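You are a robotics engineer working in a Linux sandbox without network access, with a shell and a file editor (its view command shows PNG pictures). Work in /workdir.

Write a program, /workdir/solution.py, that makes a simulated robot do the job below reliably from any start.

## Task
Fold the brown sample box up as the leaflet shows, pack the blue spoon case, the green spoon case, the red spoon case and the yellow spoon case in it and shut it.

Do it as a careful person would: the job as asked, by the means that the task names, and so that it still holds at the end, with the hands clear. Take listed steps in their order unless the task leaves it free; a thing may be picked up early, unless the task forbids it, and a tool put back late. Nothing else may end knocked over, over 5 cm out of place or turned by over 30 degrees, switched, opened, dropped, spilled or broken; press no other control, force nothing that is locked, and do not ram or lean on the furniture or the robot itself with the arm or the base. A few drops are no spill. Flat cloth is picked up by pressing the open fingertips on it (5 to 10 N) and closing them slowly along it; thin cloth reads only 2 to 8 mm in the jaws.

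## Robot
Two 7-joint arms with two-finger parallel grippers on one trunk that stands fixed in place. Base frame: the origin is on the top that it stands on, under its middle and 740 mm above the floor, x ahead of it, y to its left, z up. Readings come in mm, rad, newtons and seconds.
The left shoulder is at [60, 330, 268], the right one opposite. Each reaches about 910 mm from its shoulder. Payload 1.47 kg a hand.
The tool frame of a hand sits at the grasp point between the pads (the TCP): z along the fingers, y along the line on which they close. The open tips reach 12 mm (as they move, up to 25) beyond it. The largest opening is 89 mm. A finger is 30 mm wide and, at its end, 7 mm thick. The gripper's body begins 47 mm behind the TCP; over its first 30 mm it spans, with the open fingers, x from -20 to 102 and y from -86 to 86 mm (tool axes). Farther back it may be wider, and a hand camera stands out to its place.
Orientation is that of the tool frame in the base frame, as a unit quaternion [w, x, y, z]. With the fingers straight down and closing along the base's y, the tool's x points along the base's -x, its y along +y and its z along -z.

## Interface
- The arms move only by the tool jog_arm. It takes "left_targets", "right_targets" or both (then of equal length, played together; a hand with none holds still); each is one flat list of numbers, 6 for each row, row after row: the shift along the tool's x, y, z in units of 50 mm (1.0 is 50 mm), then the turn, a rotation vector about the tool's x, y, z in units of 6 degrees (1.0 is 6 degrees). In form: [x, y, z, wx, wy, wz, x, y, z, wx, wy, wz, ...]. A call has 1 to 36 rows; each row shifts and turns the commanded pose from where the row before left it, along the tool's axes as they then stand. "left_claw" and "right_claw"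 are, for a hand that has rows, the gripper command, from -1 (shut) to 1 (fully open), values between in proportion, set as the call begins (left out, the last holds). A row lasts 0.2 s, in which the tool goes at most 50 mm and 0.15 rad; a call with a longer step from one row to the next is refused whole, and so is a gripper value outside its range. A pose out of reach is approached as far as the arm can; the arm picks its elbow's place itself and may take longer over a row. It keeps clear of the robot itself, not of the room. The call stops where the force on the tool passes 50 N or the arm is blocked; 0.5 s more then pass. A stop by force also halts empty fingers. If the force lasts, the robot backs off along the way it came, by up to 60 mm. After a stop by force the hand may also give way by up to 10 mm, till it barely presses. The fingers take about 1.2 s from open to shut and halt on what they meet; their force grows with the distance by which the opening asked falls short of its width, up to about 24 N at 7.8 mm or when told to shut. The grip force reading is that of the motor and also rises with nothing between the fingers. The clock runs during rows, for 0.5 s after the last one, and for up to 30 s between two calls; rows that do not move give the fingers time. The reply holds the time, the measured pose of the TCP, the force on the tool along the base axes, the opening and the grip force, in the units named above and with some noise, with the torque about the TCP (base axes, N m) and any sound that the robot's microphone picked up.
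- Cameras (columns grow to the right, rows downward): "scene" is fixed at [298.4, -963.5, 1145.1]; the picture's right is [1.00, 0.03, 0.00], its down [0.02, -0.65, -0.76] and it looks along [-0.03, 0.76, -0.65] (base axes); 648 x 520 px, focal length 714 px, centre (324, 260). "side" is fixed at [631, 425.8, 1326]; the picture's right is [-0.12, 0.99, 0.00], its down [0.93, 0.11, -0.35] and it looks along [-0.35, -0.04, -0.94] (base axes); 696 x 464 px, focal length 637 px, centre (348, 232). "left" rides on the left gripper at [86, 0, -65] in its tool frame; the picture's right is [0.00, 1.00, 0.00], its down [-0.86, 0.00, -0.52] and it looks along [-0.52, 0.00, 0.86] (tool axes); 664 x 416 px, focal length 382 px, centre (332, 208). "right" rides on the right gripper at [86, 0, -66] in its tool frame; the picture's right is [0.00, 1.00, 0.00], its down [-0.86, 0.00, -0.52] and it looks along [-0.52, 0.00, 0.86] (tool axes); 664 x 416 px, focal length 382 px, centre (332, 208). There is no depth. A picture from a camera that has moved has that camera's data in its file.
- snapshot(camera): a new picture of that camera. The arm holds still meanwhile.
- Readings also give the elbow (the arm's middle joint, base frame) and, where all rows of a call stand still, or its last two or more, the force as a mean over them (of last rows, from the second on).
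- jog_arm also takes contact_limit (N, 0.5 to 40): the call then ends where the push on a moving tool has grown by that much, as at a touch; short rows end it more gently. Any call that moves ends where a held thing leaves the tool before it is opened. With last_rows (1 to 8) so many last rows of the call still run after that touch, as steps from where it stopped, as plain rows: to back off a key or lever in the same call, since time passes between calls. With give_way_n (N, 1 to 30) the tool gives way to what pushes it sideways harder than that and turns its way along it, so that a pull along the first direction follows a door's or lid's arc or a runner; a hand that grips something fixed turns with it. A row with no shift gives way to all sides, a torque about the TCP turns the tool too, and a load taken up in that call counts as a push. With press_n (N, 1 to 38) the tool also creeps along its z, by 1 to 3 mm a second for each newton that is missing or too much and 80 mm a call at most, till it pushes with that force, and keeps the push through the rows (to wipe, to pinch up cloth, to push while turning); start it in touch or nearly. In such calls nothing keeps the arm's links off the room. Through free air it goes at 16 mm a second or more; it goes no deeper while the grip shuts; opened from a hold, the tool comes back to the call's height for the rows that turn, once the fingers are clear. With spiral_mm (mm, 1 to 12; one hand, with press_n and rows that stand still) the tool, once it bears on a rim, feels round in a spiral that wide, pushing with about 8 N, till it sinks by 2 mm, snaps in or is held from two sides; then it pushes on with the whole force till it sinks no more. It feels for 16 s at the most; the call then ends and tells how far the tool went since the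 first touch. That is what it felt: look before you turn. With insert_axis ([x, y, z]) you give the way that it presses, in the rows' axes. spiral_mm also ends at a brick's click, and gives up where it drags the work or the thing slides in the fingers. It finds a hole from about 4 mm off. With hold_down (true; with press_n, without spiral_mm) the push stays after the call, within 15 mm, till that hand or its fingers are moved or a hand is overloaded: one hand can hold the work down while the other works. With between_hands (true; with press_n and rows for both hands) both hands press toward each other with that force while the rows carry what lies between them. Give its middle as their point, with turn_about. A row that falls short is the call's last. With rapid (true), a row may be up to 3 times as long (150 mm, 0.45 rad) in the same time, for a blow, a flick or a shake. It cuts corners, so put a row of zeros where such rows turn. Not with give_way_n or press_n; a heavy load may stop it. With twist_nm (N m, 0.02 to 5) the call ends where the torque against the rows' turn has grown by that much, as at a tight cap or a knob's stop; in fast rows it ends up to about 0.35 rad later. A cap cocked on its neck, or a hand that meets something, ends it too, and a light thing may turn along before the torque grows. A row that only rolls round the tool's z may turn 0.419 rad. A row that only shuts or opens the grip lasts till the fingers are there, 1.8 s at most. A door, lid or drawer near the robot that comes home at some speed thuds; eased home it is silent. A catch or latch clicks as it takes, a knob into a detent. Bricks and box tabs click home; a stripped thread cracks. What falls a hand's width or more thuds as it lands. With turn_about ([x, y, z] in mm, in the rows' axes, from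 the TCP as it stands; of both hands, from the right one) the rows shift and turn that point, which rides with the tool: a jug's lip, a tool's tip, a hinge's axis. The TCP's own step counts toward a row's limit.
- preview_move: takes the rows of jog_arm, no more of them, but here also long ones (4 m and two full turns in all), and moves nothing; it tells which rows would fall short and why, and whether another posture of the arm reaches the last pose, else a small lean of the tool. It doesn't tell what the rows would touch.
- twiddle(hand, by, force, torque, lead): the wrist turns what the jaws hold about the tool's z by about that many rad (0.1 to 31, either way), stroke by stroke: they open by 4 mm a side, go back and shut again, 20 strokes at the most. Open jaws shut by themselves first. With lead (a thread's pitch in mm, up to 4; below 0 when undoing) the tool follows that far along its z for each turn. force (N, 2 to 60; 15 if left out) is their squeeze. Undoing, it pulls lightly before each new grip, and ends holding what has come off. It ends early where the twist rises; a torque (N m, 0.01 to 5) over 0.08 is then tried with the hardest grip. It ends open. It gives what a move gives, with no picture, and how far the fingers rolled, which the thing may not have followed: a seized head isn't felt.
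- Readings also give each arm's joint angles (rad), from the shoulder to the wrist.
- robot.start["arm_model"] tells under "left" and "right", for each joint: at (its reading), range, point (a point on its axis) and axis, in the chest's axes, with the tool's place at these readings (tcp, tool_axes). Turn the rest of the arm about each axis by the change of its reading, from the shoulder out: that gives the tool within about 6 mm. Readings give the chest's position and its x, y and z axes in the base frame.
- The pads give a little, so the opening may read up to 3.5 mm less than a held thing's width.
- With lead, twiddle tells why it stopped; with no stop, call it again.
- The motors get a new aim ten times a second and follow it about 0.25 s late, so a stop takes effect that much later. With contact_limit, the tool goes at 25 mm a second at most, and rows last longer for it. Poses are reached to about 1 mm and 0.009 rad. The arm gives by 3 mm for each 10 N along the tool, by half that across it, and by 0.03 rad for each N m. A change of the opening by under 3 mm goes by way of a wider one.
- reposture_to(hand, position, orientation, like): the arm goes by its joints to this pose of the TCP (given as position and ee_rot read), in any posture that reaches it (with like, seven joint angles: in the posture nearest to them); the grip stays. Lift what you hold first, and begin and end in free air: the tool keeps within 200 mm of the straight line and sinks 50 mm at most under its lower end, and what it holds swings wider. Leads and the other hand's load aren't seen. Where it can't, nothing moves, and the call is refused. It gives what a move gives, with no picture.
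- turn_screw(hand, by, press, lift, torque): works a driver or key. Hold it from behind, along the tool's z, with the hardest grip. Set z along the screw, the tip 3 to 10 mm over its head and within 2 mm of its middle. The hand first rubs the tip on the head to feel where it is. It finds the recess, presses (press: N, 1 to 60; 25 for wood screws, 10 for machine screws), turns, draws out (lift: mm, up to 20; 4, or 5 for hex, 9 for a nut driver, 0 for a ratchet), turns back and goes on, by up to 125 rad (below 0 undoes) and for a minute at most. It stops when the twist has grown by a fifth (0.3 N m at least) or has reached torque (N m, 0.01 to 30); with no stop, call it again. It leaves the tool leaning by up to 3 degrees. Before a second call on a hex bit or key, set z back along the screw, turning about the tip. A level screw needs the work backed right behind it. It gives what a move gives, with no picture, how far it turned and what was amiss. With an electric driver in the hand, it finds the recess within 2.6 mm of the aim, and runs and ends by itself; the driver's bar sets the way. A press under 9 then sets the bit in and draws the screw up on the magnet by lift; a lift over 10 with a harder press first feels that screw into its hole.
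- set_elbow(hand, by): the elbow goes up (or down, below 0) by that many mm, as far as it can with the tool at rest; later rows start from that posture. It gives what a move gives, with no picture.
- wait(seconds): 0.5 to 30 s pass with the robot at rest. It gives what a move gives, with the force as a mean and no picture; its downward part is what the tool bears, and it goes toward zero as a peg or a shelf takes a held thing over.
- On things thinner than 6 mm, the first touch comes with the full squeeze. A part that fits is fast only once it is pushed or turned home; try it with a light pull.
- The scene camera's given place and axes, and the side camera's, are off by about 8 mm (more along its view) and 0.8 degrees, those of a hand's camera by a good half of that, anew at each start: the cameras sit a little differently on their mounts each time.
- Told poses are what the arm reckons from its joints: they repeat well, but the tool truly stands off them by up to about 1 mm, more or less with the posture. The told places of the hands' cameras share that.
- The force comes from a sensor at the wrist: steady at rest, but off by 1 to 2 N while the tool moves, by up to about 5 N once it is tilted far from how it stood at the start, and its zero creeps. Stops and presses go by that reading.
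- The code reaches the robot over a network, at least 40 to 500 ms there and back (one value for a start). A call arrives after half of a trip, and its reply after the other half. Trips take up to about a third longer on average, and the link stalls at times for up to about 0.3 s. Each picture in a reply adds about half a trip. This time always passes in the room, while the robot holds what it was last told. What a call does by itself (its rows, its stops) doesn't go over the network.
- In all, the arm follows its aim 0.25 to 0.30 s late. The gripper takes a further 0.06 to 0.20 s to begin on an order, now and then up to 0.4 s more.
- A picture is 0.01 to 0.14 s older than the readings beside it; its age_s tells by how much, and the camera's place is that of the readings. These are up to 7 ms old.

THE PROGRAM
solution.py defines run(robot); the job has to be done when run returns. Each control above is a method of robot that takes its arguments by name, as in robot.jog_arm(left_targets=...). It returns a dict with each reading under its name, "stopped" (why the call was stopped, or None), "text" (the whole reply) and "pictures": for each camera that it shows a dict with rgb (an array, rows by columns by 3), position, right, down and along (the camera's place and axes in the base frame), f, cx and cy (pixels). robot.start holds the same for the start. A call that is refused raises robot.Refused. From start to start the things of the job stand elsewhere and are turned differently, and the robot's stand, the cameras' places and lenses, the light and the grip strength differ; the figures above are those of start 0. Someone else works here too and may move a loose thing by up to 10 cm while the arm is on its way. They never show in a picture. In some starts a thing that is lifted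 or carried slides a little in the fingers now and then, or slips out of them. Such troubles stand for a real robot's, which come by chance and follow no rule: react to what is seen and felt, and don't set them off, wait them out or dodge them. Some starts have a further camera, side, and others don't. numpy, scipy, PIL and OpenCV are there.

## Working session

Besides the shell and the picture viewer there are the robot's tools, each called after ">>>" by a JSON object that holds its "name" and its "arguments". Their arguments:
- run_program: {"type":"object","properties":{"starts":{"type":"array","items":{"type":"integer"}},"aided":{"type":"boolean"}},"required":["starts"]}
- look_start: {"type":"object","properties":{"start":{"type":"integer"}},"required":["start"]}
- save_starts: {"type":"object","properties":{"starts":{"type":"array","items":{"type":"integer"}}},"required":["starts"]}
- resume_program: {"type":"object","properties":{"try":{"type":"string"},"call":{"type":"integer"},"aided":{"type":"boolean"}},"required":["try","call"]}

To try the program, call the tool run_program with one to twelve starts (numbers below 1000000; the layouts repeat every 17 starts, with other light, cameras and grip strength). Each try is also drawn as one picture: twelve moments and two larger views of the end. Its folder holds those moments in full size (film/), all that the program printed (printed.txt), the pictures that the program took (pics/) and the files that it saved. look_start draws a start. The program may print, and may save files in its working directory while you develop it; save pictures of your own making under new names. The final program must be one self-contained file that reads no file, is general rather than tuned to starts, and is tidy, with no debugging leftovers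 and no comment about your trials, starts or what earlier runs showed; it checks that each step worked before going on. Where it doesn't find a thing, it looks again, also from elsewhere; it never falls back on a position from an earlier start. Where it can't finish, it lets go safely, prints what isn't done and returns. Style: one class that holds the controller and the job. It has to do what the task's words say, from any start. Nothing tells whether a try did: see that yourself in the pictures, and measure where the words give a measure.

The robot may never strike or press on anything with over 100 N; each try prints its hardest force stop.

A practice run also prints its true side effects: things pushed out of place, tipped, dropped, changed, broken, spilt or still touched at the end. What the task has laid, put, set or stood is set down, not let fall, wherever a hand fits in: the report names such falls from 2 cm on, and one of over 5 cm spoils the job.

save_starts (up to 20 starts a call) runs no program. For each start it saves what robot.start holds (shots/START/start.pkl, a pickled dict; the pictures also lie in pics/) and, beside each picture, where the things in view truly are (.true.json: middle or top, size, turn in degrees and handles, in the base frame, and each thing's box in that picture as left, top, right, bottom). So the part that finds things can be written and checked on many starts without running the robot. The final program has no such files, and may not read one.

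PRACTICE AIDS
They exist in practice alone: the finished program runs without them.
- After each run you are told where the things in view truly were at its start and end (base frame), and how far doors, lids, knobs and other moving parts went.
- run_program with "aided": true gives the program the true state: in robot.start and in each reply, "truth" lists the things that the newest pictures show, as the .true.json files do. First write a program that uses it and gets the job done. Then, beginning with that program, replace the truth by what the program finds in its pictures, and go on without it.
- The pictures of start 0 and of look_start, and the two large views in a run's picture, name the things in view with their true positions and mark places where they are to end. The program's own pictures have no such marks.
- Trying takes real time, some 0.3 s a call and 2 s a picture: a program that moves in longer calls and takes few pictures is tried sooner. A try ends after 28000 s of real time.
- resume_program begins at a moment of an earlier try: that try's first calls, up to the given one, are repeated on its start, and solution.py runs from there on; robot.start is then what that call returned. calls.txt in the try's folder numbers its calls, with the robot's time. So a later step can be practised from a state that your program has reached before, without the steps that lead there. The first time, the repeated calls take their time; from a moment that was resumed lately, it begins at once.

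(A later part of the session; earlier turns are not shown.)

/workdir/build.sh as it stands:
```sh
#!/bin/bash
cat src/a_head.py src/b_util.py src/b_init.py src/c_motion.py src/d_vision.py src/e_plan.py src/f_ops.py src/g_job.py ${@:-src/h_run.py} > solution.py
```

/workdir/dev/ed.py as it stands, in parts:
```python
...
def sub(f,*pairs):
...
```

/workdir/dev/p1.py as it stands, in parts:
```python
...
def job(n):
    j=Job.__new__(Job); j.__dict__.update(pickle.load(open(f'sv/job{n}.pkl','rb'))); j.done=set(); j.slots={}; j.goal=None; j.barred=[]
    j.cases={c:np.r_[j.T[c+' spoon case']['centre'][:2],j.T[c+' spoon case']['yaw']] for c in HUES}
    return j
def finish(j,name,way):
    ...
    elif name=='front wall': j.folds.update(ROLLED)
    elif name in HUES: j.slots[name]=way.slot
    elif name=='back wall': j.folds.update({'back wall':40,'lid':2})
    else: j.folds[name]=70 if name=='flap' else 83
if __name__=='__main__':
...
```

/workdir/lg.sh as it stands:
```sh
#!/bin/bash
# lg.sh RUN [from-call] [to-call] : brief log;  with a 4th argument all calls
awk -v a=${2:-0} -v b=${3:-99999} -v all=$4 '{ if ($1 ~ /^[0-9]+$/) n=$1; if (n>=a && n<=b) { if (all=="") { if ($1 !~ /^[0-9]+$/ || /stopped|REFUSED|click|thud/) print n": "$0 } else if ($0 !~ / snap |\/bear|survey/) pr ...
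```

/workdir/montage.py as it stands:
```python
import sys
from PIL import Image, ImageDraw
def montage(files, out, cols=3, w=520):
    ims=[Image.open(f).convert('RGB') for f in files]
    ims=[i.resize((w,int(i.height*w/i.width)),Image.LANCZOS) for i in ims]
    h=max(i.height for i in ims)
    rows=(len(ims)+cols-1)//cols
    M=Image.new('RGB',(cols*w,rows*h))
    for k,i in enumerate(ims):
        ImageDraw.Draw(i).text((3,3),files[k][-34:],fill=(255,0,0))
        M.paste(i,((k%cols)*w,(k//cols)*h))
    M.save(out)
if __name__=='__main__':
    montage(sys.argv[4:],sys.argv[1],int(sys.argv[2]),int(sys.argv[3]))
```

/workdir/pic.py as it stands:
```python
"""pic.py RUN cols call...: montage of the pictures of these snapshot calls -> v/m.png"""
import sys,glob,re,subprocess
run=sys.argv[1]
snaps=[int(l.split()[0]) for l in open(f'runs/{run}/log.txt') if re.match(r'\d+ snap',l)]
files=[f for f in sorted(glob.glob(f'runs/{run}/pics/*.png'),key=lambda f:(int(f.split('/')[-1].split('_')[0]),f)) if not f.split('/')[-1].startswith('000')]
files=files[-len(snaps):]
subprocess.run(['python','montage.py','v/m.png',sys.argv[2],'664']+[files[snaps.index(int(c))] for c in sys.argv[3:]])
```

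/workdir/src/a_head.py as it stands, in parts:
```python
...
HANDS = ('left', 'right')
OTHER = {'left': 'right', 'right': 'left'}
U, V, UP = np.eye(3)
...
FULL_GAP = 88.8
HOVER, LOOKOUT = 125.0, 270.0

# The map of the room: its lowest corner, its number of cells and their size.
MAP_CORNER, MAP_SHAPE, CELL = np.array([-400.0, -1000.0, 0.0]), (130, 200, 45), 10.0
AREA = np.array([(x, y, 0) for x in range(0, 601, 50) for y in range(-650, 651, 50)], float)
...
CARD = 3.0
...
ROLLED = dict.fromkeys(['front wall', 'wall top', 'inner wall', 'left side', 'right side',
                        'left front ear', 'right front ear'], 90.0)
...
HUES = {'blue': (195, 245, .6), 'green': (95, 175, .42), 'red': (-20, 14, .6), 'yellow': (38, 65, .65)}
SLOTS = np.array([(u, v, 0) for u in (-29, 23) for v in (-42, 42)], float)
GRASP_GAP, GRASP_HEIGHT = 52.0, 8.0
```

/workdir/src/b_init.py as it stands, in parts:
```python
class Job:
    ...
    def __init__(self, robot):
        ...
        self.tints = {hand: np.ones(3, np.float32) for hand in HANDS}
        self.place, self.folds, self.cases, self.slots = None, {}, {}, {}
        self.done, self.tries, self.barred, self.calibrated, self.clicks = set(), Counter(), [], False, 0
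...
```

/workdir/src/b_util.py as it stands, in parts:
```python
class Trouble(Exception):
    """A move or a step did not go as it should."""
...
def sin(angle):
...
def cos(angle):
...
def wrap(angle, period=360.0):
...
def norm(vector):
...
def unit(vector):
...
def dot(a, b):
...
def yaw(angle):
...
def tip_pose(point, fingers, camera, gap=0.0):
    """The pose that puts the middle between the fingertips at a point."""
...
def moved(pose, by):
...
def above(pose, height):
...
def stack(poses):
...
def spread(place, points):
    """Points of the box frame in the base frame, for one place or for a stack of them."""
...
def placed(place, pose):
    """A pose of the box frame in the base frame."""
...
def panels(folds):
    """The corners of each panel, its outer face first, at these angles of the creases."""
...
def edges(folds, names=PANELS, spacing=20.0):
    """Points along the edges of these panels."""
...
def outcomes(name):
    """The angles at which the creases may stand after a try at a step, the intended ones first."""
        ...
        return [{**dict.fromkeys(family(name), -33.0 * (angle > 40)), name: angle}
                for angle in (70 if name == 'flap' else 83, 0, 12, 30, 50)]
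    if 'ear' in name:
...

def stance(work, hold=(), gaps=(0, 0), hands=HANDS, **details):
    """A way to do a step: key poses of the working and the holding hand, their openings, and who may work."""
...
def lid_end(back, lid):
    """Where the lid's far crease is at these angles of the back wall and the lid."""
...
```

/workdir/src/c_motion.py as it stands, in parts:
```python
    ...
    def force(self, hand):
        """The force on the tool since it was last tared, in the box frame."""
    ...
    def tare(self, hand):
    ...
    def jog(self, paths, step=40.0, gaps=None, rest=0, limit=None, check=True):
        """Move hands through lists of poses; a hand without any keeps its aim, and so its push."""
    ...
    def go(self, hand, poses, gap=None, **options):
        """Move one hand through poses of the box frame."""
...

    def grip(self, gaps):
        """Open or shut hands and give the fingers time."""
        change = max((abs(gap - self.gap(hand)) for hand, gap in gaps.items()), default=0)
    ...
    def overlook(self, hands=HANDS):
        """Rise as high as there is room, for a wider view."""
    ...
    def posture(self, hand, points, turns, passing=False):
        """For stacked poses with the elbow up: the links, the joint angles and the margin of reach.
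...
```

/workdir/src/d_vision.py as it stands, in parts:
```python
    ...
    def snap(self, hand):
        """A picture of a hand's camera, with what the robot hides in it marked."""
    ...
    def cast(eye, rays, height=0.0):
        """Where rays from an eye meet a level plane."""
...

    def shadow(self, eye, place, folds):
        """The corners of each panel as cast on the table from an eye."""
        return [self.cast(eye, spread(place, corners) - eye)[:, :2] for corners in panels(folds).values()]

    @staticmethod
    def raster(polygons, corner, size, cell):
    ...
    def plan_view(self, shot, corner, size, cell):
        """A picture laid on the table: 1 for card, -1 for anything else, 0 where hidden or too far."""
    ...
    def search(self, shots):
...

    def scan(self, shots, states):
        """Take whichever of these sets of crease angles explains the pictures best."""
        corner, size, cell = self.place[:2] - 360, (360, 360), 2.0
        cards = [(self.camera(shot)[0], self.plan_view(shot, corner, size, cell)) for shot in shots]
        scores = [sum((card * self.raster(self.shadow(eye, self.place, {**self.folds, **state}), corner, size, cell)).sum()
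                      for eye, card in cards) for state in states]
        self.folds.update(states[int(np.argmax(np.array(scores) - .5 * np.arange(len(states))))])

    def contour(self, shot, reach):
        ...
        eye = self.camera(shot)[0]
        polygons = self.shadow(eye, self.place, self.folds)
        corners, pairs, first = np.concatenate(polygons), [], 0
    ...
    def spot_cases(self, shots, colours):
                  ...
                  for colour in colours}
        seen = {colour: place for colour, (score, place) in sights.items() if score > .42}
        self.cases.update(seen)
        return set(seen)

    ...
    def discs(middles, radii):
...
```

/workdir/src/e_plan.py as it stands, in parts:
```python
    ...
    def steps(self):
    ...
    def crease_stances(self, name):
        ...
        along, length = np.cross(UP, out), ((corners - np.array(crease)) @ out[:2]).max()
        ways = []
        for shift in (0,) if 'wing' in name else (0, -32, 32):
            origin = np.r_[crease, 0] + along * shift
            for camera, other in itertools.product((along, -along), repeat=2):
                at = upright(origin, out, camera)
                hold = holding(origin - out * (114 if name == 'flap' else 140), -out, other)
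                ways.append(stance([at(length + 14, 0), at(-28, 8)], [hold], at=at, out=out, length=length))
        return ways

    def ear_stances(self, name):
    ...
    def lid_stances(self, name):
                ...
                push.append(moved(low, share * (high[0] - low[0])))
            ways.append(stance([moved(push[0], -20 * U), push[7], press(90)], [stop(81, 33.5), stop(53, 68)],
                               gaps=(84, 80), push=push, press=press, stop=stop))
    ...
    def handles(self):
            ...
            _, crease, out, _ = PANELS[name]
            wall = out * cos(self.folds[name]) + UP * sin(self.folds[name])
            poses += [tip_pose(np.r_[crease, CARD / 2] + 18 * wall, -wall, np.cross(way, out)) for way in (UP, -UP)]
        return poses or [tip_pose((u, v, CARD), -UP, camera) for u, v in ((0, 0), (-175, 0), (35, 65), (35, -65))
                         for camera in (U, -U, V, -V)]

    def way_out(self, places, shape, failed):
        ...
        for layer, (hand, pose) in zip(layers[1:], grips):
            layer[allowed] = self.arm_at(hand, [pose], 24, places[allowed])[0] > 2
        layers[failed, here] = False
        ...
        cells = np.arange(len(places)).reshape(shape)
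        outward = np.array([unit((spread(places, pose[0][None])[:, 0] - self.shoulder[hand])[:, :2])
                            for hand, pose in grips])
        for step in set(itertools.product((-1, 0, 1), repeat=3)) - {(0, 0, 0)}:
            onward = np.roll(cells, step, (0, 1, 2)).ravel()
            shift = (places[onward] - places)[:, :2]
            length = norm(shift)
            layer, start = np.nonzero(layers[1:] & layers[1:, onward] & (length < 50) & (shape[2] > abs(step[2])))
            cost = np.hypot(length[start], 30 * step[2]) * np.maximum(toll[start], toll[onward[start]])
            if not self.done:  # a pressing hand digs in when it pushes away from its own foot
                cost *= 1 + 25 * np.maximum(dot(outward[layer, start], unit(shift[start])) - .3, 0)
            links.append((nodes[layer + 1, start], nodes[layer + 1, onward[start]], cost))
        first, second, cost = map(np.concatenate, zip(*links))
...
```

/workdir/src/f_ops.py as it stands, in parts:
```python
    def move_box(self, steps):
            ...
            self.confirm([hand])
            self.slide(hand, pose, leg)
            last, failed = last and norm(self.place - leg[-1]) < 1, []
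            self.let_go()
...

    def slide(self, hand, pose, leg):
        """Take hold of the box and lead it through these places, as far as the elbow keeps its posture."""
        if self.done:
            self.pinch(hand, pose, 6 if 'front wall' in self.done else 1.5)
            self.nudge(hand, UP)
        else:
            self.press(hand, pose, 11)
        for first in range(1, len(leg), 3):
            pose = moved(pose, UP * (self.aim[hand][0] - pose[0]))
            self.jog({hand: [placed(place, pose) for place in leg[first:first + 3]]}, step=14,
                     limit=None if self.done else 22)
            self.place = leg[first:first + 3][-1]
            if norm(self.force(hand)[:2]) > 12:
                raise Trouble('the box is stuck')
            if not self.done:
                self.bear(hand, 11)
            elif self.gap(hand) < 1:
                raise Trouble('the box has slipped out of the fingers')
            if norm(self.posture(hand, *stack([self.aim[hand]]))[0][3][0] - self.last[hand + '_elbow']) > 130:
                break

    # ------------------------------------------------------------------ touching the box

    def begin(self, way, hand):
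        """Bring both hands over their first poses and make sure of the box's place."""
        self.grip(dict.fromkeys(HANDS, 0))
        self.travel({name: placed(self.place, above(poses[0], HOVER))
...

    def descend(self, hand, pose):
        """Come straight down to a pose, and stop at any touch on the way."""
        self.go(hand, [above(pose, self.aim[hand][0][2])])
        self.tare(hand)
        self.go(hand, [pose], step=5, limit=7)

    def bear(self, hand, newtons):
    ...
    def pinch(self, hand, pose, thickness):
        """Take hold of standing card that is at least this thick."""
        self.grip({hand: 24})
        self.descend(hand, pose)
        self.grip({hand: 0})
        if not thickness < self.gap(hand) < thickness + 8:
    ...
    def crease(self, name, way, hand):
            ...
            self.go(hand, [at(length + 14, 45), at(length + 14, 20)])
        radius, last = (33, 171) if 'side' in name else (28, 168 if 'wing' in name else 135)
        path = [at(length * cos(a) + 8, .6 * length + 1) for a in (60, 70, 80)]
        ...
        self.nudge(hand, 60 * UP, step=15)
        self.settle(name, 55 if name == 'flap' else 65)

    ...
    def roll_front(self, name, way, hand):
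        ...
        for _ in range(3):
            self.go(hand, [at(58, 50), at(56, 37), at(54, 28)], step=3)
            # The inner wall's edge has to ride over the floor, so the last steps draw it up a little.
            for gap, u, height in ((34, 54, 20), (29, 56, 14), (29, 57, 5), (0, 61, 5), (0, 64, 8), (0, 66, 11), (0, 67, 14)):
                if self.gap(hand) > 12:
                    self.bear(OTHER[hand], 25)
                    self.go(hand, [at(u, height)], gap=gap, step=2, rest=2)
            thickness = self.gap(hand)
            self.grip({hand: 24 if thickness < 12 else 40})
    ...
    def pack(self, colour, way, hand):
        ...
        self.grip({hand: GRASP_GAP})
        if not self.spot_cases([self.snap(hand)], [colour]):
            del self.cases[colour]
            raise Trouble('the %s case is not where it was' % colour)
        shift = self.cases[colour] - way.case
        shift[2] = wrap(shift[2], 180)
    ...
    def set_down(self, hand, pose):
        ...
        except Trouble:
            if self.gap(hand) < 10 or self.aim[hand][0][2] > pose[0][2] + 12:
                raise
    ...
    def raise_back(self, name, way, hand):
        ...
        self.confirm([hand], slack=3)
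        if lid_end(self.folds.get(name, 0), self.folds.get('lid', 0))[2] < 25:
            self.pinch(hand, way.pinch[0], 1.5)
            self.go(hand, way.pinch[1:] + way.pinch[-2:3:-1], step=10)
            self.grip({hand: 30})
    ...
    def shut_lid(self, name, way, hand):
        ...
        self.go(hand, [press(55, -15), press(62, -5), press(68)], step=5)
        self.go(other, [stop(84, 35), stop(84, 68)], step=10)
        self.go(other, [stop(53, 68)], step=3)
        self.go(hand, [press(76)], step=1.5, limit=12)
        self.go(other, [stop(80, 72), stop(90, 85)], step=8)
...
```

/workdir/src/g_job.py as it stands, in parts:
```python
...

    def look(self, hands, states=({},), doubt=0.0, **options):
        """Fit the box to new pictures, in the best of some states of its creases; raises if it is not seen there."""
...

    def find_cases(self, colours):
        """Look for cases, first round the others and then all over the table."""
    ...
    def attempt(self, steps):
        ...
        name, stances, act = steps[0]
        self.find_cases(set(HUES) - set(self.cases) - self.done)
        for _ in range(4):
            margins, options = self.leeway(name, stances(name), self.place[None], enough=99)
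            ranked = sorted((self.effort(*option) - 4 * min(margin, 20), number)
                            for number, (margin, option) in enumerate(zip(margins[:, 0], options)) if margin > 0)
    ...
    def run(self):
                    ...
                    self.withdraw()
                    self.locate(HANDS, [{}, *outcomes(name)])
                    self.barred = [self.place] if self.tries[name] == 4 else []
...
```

View /workdir/v/m.png

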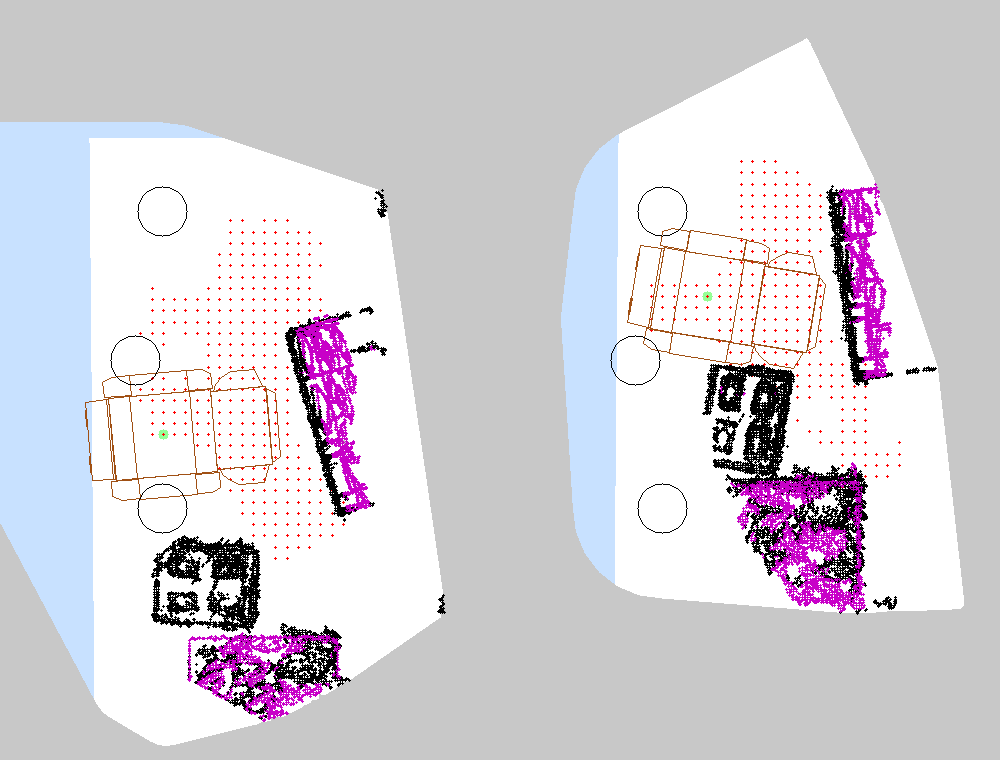

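```bash
cd /workdir; c=$(grep -E '^(65[89]|66[0-2]) snap' runs/064_start13/log.txt | awk '{print $1}' | tr '\n' ' '); echo $c; python pic.py 064_start13 2 $c && python - <<'EOF'
import cv2,numpy as np
a=cv2.imread('/workdir/v/m.png'); b=cv2.imread('/workdir/runs/064_start13/film/09_1055s.png'); print(a.shape,b.shape)
b=cv2.resize(b,None,fx=416/b.shape[0],fy=416/b.shape[0]); cv2.imwrite('/workdir/v/m.png',np.hstack([a[:416],b[:416]]))
EOF
```

```text
661 662
(416, 1328, 3) (400, 640, 3)
```

View /workdir/v/m.png

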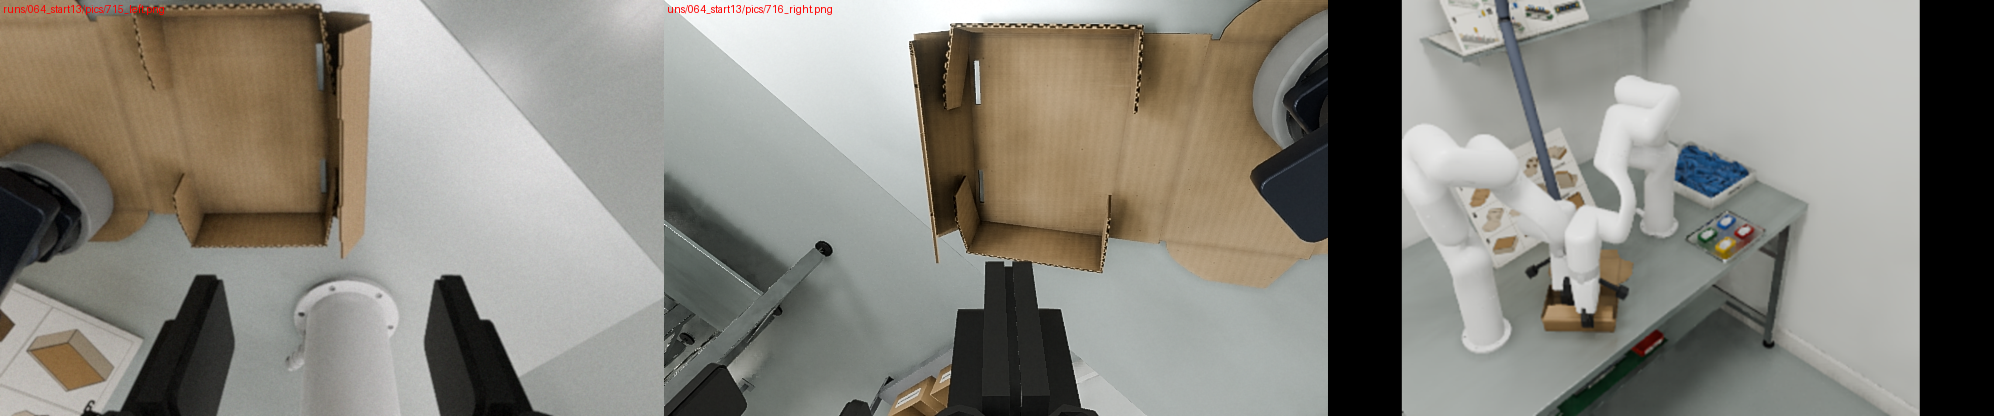

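```bash
cd /workdir; grep -E 'CASE|TROUBLE (blue|green|red|yellow)' runs/064_start1/log.txt | sed -n '9,24p' | cut -c1-130; c=$(grep -B1 -E 'CASE blue' runs/064_start1/log.txt | grep 'snap.*pack' | awk '{print $1}' | head -3 | tr '\n' ' '); echo $c; python pic.py 064_start1 3 $c
```

```text
  CASE blue None 0.39 true ([324.0, 514.0, 14.0], 88.0, 0)
!! TROUBLE blue the blue case is not where it was
  CASE blue [323.3 514.4  90. ] 0.77 true ([324.0, 514.0, 14.0], 88.0, 0)
  CASE blue None 0.34 true ([324.0, 514.0, 14.0], 88.0, 0)
!! TROUBLE blue the blue case is not where it was
  CASE blue [323.1 514.4  87. ] 0.77 true ([324.0, 514.0, 14.0], 88.0, 0)
  CASE blue [323.9 512.6  87. ] 0.72 true ([324.0, 514.0, 14.0], 88.0, 0)
  CASE blue [367.9 173.8 177. ] 0.48 true ([366.0, 174.0, 13.0], 176.0, 0)
  CASE green None 0.24 true ([334.0, 611.0, 14.0], 83.0, 0)
!! TROUBLE green the green case is not where it was
  CASE green [331.8 611.1  81. ] 0.78 true ([334.0, 611.0, 14.0], 83.0, 0)
  CASE green None 0.32 true ([334.0, 611.0, 14.0], 83.0, 0)
!! TROUBLE green the green case is not where it was
  CASE green [332.  611.3  84. ] 0.78 true ([334.0, 611.0, 14.0], 83.0, 0)
  CASE green [333.  609.3  81. ] 0.67 true ([334.0, 611.0, 14.0], 83.0, 0)
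  CASE green None 0.29 true ([278.0, 128.0, 13.0], 176.0, 0)
441 451 461
```

View /workdir/v/m.png

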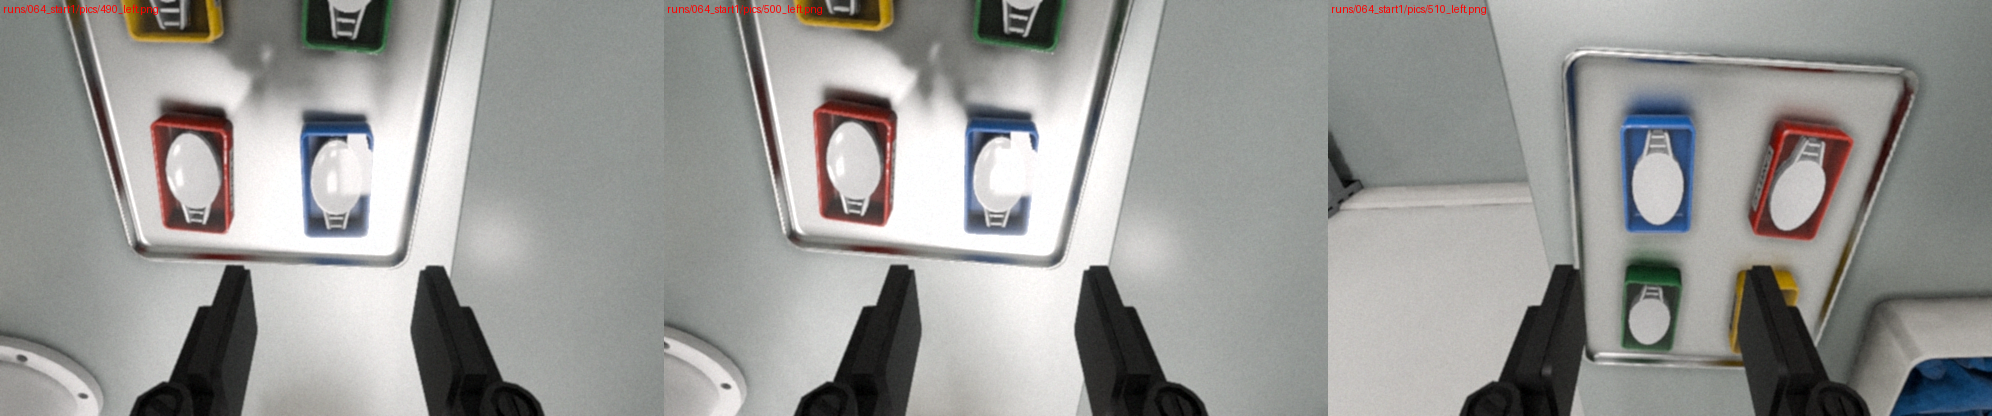

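```bash
cd /workdir; f(){ sed -E 's/LS=90 LFE=90 LBE=90 RS=90 RFE=90 RBE=90 FW=90 WT=90 IW=90//; s/ (LS|RS|LFE|RFE|LBE|RBE|FW|WT|IW|LW|RW)=[0-9]+//g'; }; ./lg.sh 064_start1 653 735 | f | cut -c1-120 | head -34; echo; ./lg.sh 064_start0 547 600 | f | cut -c1-120 | head -14
```

```text
654: FIT 0.66 [293.8 109.6 459.1]  FL=63 BW=68 LID=60
654: TRU ERR [1.6 -0.1 0.1] tilt 0 BW=70 LID=58 FL=51
654: !! TROUBLE lid the lid stands at only 60 degrees
658: FIT 0.90 [293. 110.2 458.9]  FL=49 BW=67 LID=62
658: TRU ERR [2.3 0.6 -0.1] tilt 0 BW=70 LID=58 FL=51
658: == STEP lid call 658 try 1 t 1266 real 1963
658: MOVE right [63.5 0. 50.3] [0. -1. 0.] [293. 110.2 458.9] -> [293. 35.2 458.9] 4 True 4s
664: FIT 0.97 [296.5 106.9 459.1]  FL=50 BW=68 LID=60
664: TRU ERR [-1.5 -2.3 0.1] tilt 0 BW=70 LID=58 FL=51
675: FIT 0.42 [306.4 37.5 459.1]  FL=49 BW=80 LID=68
675: TRU ERR [0.2 -14.6 0.1] tilt 0 BW=70 LID=51 FL=61
677: FIT 0.02 [270.3 -60.8 14.3]  FL=50 BW=68 LID=60
677: TRU ERR [-44.6 -87.6 -84.7] tilt 0 BW=70 LID=51 FL=61
679: FIT 0.06 [252.2 -67.3 11.]  FL=50 BW=68 LID=60
679: TRU ERR [-58.6 -92.8 -88.] tilt 0 BW=70 LID=51 FL=61
681: FIT 0.14 [237.2 0.6 10.7]  FL=50 BW=68 LID=60
681: TRU ERR [-60.2 -23.7 -88.3] tilt 0 BW=51 LID=51 FL=61
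683: FIT 0.15 [256.8 29.5 99.2]  FL=50 BW=68 LID=60
683: TRU ERR [0.2 35.7 0.2] tilt 0 BW=51 LID=51 FL=61
685: FIT 0.14 [257.1 30.5 98.6]  FL=50 BW=68 LID=60
685: TRU ERR [0.8 35.2 -0.4] tilt 0 BW=51 LID=51 FL=61
688: FIT 0.13 [264.7 33.7 188.7]  FL=50 BW=68 LID=60
688: TRU ERR [27.2 -2.9 89.7] tilt 0 BW=51 LID=51 FL=61
690: FIT 0.19 [265.3 29.6 8.3]  FL=50 BW=68 LID=60
690: TRU ERR [-27.2 -1.5 89.3] tilt 0 BW=51 LID=51 FL=61
692: FIT 0.04 [395.9 12.2 137.2]  FL=50 BW=68 LID=60
692: TRU ERR [-91.7 -53.9 38.2] tilt 0 BW=51 LID=51 FL=61
694: FIT 0.10 [464.7 50.7 76.3]  FL=50 BW=68 LID=60
694: TRU ERR [56.3 -164.1 -22.7] tilt 0 BW=51 LID=51 FL=61
696: FIT 0.44 [289.6 35.8 99.]  FL=50 BW=68 LID=60
696: TRU ERR [1.2 2.3 0.] tilt 0 BW=51 LID=51 FL=61
698: !! TROUBLE lid the box is nowhere to be seen
702: FIT 0.66 [289.9 35.7 279.2]  FL=90 BW=108 LID=66
702: TRU ERR [-1. -1.9 0.2] tilt 0 BW=51 LID=51 FL=61

548: FIT 0.37 [319.7 98.9 94.8]  FL=46 BW=72 LID=40
548: TRU ERR [-14.2 -0.5 -0.2] tilt 0 LID=52 FL=52
548: !! TROUBLE lid the box is not where it was
551: FIT 0.93 [318.4 114.2 94.9]  FL=51 BW=52 LID=52
551: TRU ERR [1.2 -0.5 -0.1] tilt 0 LID=52 FL=52
551: == STEP lid call 551 try 1 t 895 real 1531
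556: FIT 0.83 [319.3 116.2 95.4]  FL=51 BW=50 LID=52
556: TRU ERR [3. -1.6 0.4] tilt 0 LID=52 FL=52
565: 565 928s jog shut_lid L [107. -0.3 46.6] F[5.4 -0.6 2.4] g80.5 r F[-6.8 1.3 4.1] stopped in row 4 (left hand): the 
582: !! TROUBLE lid the right hand finds nothing to press on
589: FIT 0.10 [316.8 145.2 95.6]  FL=90 BW=87 LID=52
589: TRU ERR [-79.4 -2. -0.4] tilt 0 LID=51 FL=50
591: FIT 0.13 [289.5 226.1 245.8]  FL=90 BW=90 LID=55
591: TRU ERR [5.3 -16.8 -30.2] tilt 0 LID=51 FL=50
```

```bash
cd /workdir; cat > /tmp/e1.py <<'EOF'
exec(open('/workdir/dev/ed.py').read())
sub('a_head.py',
 ("GRASP_GAP, GRASP_HEIGHT = 52.0, 8.0","GRASP_GAP, GRASP_HEIGHT, DRAG_GAP = 52.0, 8.0, 70.0"))
sub('b_util.py',
 ("(70 if name == 'flap' else 83, 0, 12, 30, 50)","(72 if name == 'flap' else 83, 0, 12, 30, 50)"))
sub('c_motion.py',
 ("""    def grip(self, gaps):
""","""    def steer(self, hand, pose, **options):
        \"\"\"Move to a pose of the box frame, aiming off by as much as the load bends the arm aside.\"\"\"
        bent = np.clip((self.aim[hand][0] - self.pose(hand)[0]) * (1, 1, 0), -8, 8)
        self.go(hand, [moved(pose, bent @ yaw(self.place[2]))], **options)

    def grip(self, gaps):
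"""))
sub('d_vision.py',
 ("""    def shadow(self, eye, place, folds):
        \"\"\"The corners of each panel as cast on the table from an eye.\"\"\"
        return [self.cast(eye, spread(place, corners) - eye)[:, :2] for corners in panels(folds).values()]
""","""    def shadow(self, eye, place, shape):
        \"\"\"The corners of each panel as cast on the table from an eye.\"\"\"
        corners = self.cast(eye, spread(place, np.concatenate(list(shape.values()))) - eye)[:, :2]
        return np.split(corners, np.cumsum([len(panel) for panel in shape.values()])[:-1])
"""),
 ("polygons = self.shadow(eye, self.place, self.folds)","polygons = self.shadow(eye, self.place, panels(self.folds))"),
 ("""    def scan(self, shots, states):
        \"\"\"Take whichever of these sets of crease angles explains the pictures best.\"\"\"
        corner, size, cell = self.place[:2] - 360, (360, 360), 2.0
        cards = [(self.camera(shot)[0], self.plan_view(shot, corner, size, cell)) for shot in shots]
        scores = [sum((card * self.raster(self.shadow(eye, self.place, {**self.folds, **state}), corner, size, cell)).sum()
                      for eye, card in cards) for state in states]
        self.folds.update(states[int(np.argmax(np.array(scores) - .5 * np.arange(len(states))))])
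""","""    def scan(self, shots, states, strides=()):
        \"\"\"Take the set of crease angles and, by these strides, the place whose silhouette covers the most card.\"\"\"
        corner, size, cell = self.place[:2] - 450, (360, 360), 2.5
        cards = [(self.camera(shot)[0], self.plan_view(shot, corner, size, cell)) for shot in shots]
        shapes = [panels({**self.folds, **state}) for state in states]

        def score(place, state):
            return sum((card * self.raster(self.shadow(eye, place, shapes[state]), corner, size, cell)).sum()
                       for eye, card in cards) - .3 * state

        best = 0
        for stride in [*strides, 0]:
            moves = np.r_[[0 * U], np.eye(3), -np.eye(3)] * (stride, stride, stride / 3)
            for _ in range(6 * bool(stride)):
                move = max(moves, key=lambda move: score(self.place + move, best))
                self.place = self.place + move
                if not move.any():
                    break
            best = max(range(len(states)), key=lambda state: score(self.place, state))
        self.folds = {**self.folds, **states[best]}
        return score(self.place, best)
"""),
 ("""        seen = {colour: place for colour, (score, place) in sights.items() if score > .42}
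""","""        seen = {colour: place for colour, (score, place) in sights.items() if score > .42
                or score > .15 and colour in self.cases and abs(wrap(place - self.cases[colour], 180)).max() < 7}
"""))
sub('e_plan.py',
 ("""        ways = []
        for hand, case, taken, held in self.grasps(name):
            for slot, turn in itertools.product(set(range(len(SLOTS))) - set(self.slots.values()), (90, -90)):
                pose = placed(SLOTS[slot] + UP * turn, moved(held, -UP))
                if pose[1][1, 2] * SLOTS[slot][1] > -5:
                    ways.append(stance([pose], gaps=(44, 0), hands=[hand], case=case, taken=taken, slot=slot))
        return ways
""","""        ways = []
        space = norm((SLOTS[:, None] - np.reshape(self.packed, (-1, 3))) * (1, .7, 0)).min(1, initial=48)
        for hand, case, taken, held in self.grasps(name):
            for slot, turn in itertools.product(SLOTS[space == space.max()], (90, -90)):
                pose = placed(slot + UP * turn, moved(held, -UP))
                if pose[1][1, 2] * slot[1] > -5:
                    ways.append(stance([pose], gaps=(44, 0), hands=[hand], case=case, taken=taken, slot=slot))
        return ways
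"""),
 ("[stop(81, 33.5), stop(53, 68)]","[stop(81, 33.5), stop(92, 98), stop(53, 68)]"),
 ("""            wall = out * cos(self.folds[name]) + UP * sin(self.folds[name])
            poses += [tip_pose(np.r_[crease, CARD / 2] + 18 * wall, -wall, np.cross(way, out)) for way in (UP, -UP)]
        return poses or [tip_pose((u, v, CARD), -UP, camera) for u, v in ((0, 0), (-175, 0), (35, 65), (35, -65))
                         for camera in (U, -U, V, -V)]
""","""            point = np.r_[crease, 18] + 24 * cos(self.folds[name]) * out
            poses += [tip_pose(point, -UP, np.cross(way, out)) for way in (UP, -UP)]
        return poses or [tip_pose((u, v, CARD), -UP, camera, DRAG_GAP) for camera in (U, -U, V, -V)
                         for u, v in ((0, 0), (-165, 0), (25, 55), (25, -55))]
"""),
 ("self.arm_at(hand, [pose], 24, places[allowed])","self.arm_at(hand, [pose], 24 if self.done else DRAG_GAP, places[allowed])"),
 ("""        outward = np.array([unit((spread(places, pose[0][None])[:, 0] - self.shoulder[hand])[:, :2])
                            for hand, pose in grips])
""",""),
 ("""            shift = (places[onward] - places)[:, :2]
            length = norm(shift)
""","""            length = norm((places[onward] - places)[:, :2])
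"""),
 ("""            if not self.done:  # a pressing hand digs in when it pushes away from its own foot
                cost *= 1 + 25 * np.maximum(dot(outward[layer, start], unit(shift[start])) - .3, 0)
""",""))
sub('b_init.py',("self.cases, self.slots = None, {}, {}, {}","self.cases, self.packed = None, {}, {}, []"))
s=open(p+'f_ops.py').read()
a=s.index("    def slide(self"); b=s.index("    # ---",a)
s=s[:a]+'''    def slide(self, hand, pose, leg):
        """Pinch a wall and lead the box through these places, as far as the elbow keeps its posture."""
        self.pinch(hand, pose, 6 if 'front wall' in self.done else 1.5)
        pose = moved(pose, UP)
        for first in range(1, len(leg), 3):
            self.jog({hand: [placed(place, pose) for place in leg[first:first + 3]]}, step=14)
            self.place = leg[first:first + 3][-1]
            if norm(self.force(hand)[:2]) > 12:
                raise Trouble('the box is stuck')
            if self.gap(hand) < 1:
                raise Trouble('the box has slipped out of the fingers')
            if norm(self.posture(hand, *stack([self.aim[hand]]))[0][3][0] - self.last[hand + '_elbow']) > 130:
                break

    def drag(self, hand, pose, leg):
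        """Press the open fingers on the flat blank and draw it a stretch along these places; it lags behind them."""
        self.grip({hand: DRAG_GAP})
        self.press(hand, pose, 11)
        with suppress(Trouble):  # fingers that catch only end this stretch
            for first in range(1, min(len(leg), 7), 2):
                pose = moved(pose, UP * (self.aim[hand][0] - pose[0]))
                self.jog({hand: [placed(place, pose) for place in leg[first:first + 2]]}, step=14, limit=22)
                self.place = leg[first:first + 2][-1]
                self.bear(hand, 11)

'''+s[b:]
open(p+'f_ops.py','w').write(s)
sub('f_ops.py',
 ("""            self.slide(hand, pose, leg)
""","""            (self.slide if self.done else self.drag)(hand, pose, leg)
"""),
 ("""    def descend(self, hand, pose):
        \"\"\"Come straight down to a pose, and stop at any touch on the way.\"\"\"
        self.go(hand, [above(pose, self.aim[hand][0][2])])
        self.tare(hand)
        self.go(hand, [pose], step=5, limit=7)
""","""    def descend(self, hand, *poses):
        \"\"\"Come straight down to a pose and go on through any further ones; a touch on the way stops the hand.\"\"\"
        self.go(hand, [above(poses[0], self.aim[hand][0][2]), above(poses[0], min(HOVER, self.aim[hand][0][2]))])
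        self.tare(hand)
        self.go(hand, poses, step=5, limit=7)
"""),
 ("""        self.grip({hand: 24})
        self.descend(hand, pose)
""","""        self.grip({hand: 24})
        self.descend(hand, moved(pose, -32 * pose[1][:, 2]), pose)
"""),
 ("(28, 168 if 'wing' in name else 135)","(28, 168 if 'wing' in name else 152)"),
 ("55 if name == 'flap' else 65","58 if name == 'flap' else 65"),
 ("""            self.go(hand, [at(58, 50), at(56, 37), at(54, 28)], step=3)
            # The inner wall's edge has to ride over the floor, so the last steps draw it up a little.
            for gap, u, height in ((34, 54, 20), (29, 56, 14), (29, 57, 5), (0, 61, 5), (0, 64, 8), (0, 66, 11), (0, 67, 14)):
                if self.gap(hand) > 12:
                    self.bear(OTHER[hand], 25)
                    self.go(hand, [at(u, height)], gap=gap, step=2, rest=2)
""","""            for gap, u, height in ((40, 55, 50), (40, 52, 38), (40, 51, 28), (34, 52, 20), (29, 54, 14), (29, 55, 6)):
                self.bear(OTHER[hand], 25)
                self.steer(hand, at(u, height), gap=gap, step=3)
            # The inner wall's edge has to ride over the floor, so the shutting fingers draw it up a little.
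            for u, height in ((61, 5), (64, 8), (66, 11), (67, 15), (67, 20), (66, 26)):
                if self.gap(hand) > 12:
                    self.go(hand, [at(u, height)], gap=0, step=2, rest=3)
"""),
 ("""        self.spot_cases([self.snap(hand)], [colour])
        self.slots[colour] = way.slot
        self.done.add(colour)
""","""        self.cases[colour] = spread(self.place, way.slot[None])[0] + UP * (self.place[2] + 90)
        self.spot_cases([self.snap(hand)], [colour])
        if not self.note_packed(colour):
            raise Trouble('the %s case lies outside the box' % colour)

    def note_packed(self, colour):
        \"\"\"Note a case as packed if it lies within the box's walls.\"\"\"
        spot = (self.cases[colour] - self.place) * (1, 1, 0) @ yaw(self.place[2])
        if 'front wall' in self.done and -58 < spot[0] < 50 and abs(spot[1]) < 80:
            self.packed.append(spot)
            self.done.add(colour)
        return colour in self.done
"""),
 ("pose[0][2] + 12:","pose[0][2] + (22 if self.packed else 12):"),
 ("""            self.pinch(hand, way.pinch[0], 1.5)
""","""            self.done.remove('flap')  # it has to be creased anew if it cannot be taken
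            self.pinch(hand, way.pinch[0], 1.5)
            self.done.add('flap')
"""),
 ("""        self.go(other, [stop(84, 35), stop(84, 68)], step=10)
        self.go(other, [stop(53, 68)], step=3)
""","""        self.go(other, [stop(92, 35), stop(92, 98), stop(76, 93)], step=10)
        self.go(other, [stop(67, 80), stop(59, 73), stop(53, 68)], step=3)
"""))
s=open(p+'g_job.py').read()
a=s.index("    def look(self"); b=s.index("    def find_cases")
s=s[:a]+'''    def loose(self):
        """The creases whose angles the box's silhouette tells."""
        held = ROLLED if self.folds.get('inner wall', 0) > 80 else ()
        return [name for name, angle in self.folds.items() if name not in held and not ('ear' in name and angle > 70)]

    def lid_height(self):
        return lid_end(self.folds.get('back wall', 0), self.folds.get('lid', 0))[2]

    def look(self, hands, states=({},), strides=(), **options):
        """Fit the box to new pictures, in the best of some states of its creases; raises if it is not seen there."""
        shots, known = [self.snap(hand) for hand in hands], (self.place, self.folds)
        self.scan(shots, states, strides)
        if self.fit(shots, self.loose(), **options) < (.55 if strides else .45):
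            self.place, self.folds = known
            raise Trouble('the box is not where it was')

    def confirm(self, hands, slack=10.0):
        """Make sure that the box has stayed in its place, as far as these hands' cameras show it."""
        place = self.place
        if self.lid_height() > 60:
            self.overlook(hands)
        self.look(hands, doubt=1.0, slack=slack, reaches=(12, 6, 4) if slack > 5 else (6, 4))
        if norm((self.place - place) * (1, 1, 2)) > 15:
            raise Trouble('the box has moved')

    def locate(self, hands=HANDS, states=()):
        """Find the box again after it may have moved."""
        states = [{}, *states, *outcomes('back wall') * bool(self.lid_height() > 60)]
        self.overlook(hands)
        try:
            self.look(hands, states, STRIDES, reaches=(24, 12, 6, 4))
        except Trouble:
            self.find_box(states)

    def find_box(self, states=({},)):
        """Look for the box from where the hands are, then from elsewhere."""
        place, folds, shots = self.place, self.folds, []
        near = [self.discs(spread(place, edges(folds, spacing=80)) * (1, 1, 0), 60)] if self.calibrated else []
        for hand, _ in itertools.chain([(hand, 0) for hand in HANDS],
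                                       *(itertools.islice(self.views(area), 5) for area in [*near, AREA])):
            shots = shots[-3:] + [self.snap(hand)]
            if len(shots) > 1 and self.search(shots) > .3:
                found = []
                for self.place in [place] * len(near) + [self.place + UP * turn for turn in (0, 90, 180, 270)]:
                    self.folds = folds
                    found.append((self.scan(shots, states, STRIDES) * (1 if found else 1.03), self.place, self.folds))
                _, self.place, self.folds = max(found, key=lambda option: option[0])
                if self.fit(shots, self.loose(), (24, 12, 6, 4)) > .6:
                    return
            self.place, self.folds = place, folds
        raise Trouble('the box is nowhere to be seen')

'''+s[b:]
open(p+'g_job.py','w').write(s)
sub('g_job.py',
 ("""        self.find_cases(set(HUES) - set(self.cases) - self.done)
""","""        self.find_cases(set(HUES) - set(self.cases) - self.done)
        if name in HUES and self.note_packed(name):
            return
"""),
 ("self.locate(HANDS, [{}, *outcomes(name)])","self.locate(HANDS, outcomes(name) + outcomes(self.steps()[0][0]) * (name == 'back wall'))"))
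sub('f_ops.py',("if lid_end(self.folds.get(name, 0), self.folds.get('lid', 0))[2] < 25:","if self.lid_height() < 25:"))
sub('a_head.py',("HOVER, LOOKOUT = 125.0, 270.0\n","HOVER, LOOKOUT = 125.0, 270.0\nSTRIDES = (30, 15, 7)\n"))
EOF
python /tmp/e1.py; ./build.sh; grep -n "slots" src/*.py; sed -i "s/j.slots={}/j.packed=[]/; s/j.slots\[name\]=way.slot/j.packed.append(way.slot)/; s/j.folds\[name\]=70 if/j.folds[name]=72 if/" dev/p1.py; cat pic.py; sed -n 1,30p dev/v1.py | cut -c1-200
```

```text
"""pic.py RUN cols call...: montage of the pictures of these snapshot calls -> v/m.png"""
import sys,glob,re,subprocess
run=sys.argv[1]
snaps=[int(l.split()[0]) for l in open(f'runs/{run}/log.txt') if re.match(r'\d+ snap',l)]
files=[f for f in sorted(glob.glob(f'runs/{run}/pics/*.png'),key=lambda f:(int(f.split('/')[-1].split('_')[0]),f)) if not f.split('/')[-1].startswith('000')]
files=files[-len(snaps):]
subprocess.run(['python','montage.py','v/m.png',sys.argv[2],'664']+[files[snaps.index(int(c))] for c in sys.argv[3:]])
import sys,pickle,json,time,glob; sys.path.insert(0,'.')
import numpy as np, cv2
import solution as S
from solution import *
np.set_printoptions(precision=1,suppress=True,linewidth=200)
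class R: pass
def load(n):
    triples,cal,start=pickle.load(open(f'sv/{n}.pkl','rb')); r=R(); r.start=start; j=Job(r)
    T={}
    for f in glob.glob(f'shots/{n}/pics/*.true.json'):
        for t in json.load(open(f))['things']: T[t['name']]=t
    b=T['brown sample box']; j.true=np.array([*b['centre'][:2],b['yaw']-90]); j.T=T
    return j,triples,cal
def overlay(j,s,scale=1):
    im=cv2.resize(s.rgb,None,fx=scale,fy=scale).copy(); im[cv2.resize(np.uint8(s.hidden),None,fx=scale,fy=scale)>0]//=2
    for name,c in panels(j.folds).items():
        p=j.pixels(s,rim(spread(j.place,c[len(c)//2:]),4))
        for x,y in p:
            if 0<=x<664 and 0<=y<416: cv2.circle(im,(int((x+.5)*scale),int((y+.5)*scale)),0,(0,0,255),-1)
    for x,y in j.contour(s,6).pixels: cv2.circle(im,(int((x+.5)*scale),int((y+.5)*scale)),1,(255,0,0),-1)
    return im
def save(name,ims,cols=2):
    ims=list(ims)
    while len(ims)%cols: ims.append(ims[0]*0)
    cv2.imwrite(name,np.vstack([np.hstack(ims[i:i+cols]) for i in range(0,len(ims),cols)])[...,::-1])
if __name__=='__main__':
  for n in map(int,sys.argv[1:]):
    j,triples,cal=load(n); shots=[t[0] for t in triples]; t0=time.time()
    j.balance(shots+cal); j.search(shots); a=j.fit(shots,reaches=(24,12,6)); e0=wrap(j.place-j.true)
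    b=j.fit(shots+cal,reaches=(12,12,6,4),calibrate=True)
```

```bash
cd /workdir && ls && wc -l src/* && cat build.sh && cat mk.py
```

```text
build.sh
dev
lg.sh
mk.py
montage.py
pic.py
pics
runs
shots
solution.py
src
start0
survey.pkl
sv
v
   85 src/a_head.py
   20 src/b_init.py
  188 src/b_util.py
  266 src/c_motion.py
  389 src/d_vision.py
  238 src/e_plan.py
  323 src/f_ops.py
  149 src/g_job.py
    4 src/h_run.py
 1662 total
#!/bin/bash
cat src/a_head.py src/b_util.py src/b_init.py src/c_motion.py src/d_vision.py src/e_plan.py src/f_ops.py src/g_job.py ${@:-src/h_run.py} > solution.py
"""mk.py [stop=NAME] [from=RUN:CALL] [patch=CODE]: build solution.py with the dev wrapper"""
import sys,subprocess,base64,zlib
a=dict(x.split('=',1) for x in sys.argv[1:])
res,call='',0
if a.get('patch','').endswith('.py'): a['patch']=open(a['patch']).read()
if a.get('once','').endswith('.py'): a['once']=open(a['once']).read()
if 'from' in a:
    run,call=a['from'].split(':'); res=base64.b64encode(zlib.compress(open(f'runs/{run}/state{call}.pkl','rb').read())).decode()
open('/tmp/opt.py','w').write(f"\n\nSTOP={a.get('stop')!r}\nCALL={call}\nPATCH={a.get('patch','')!r}\nONCE={a.get('once','')!r}\nRESUME={res!r}\n")
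subprocess.run(['./build.sh','/tmp/opt.py','dev/w.py'])
```

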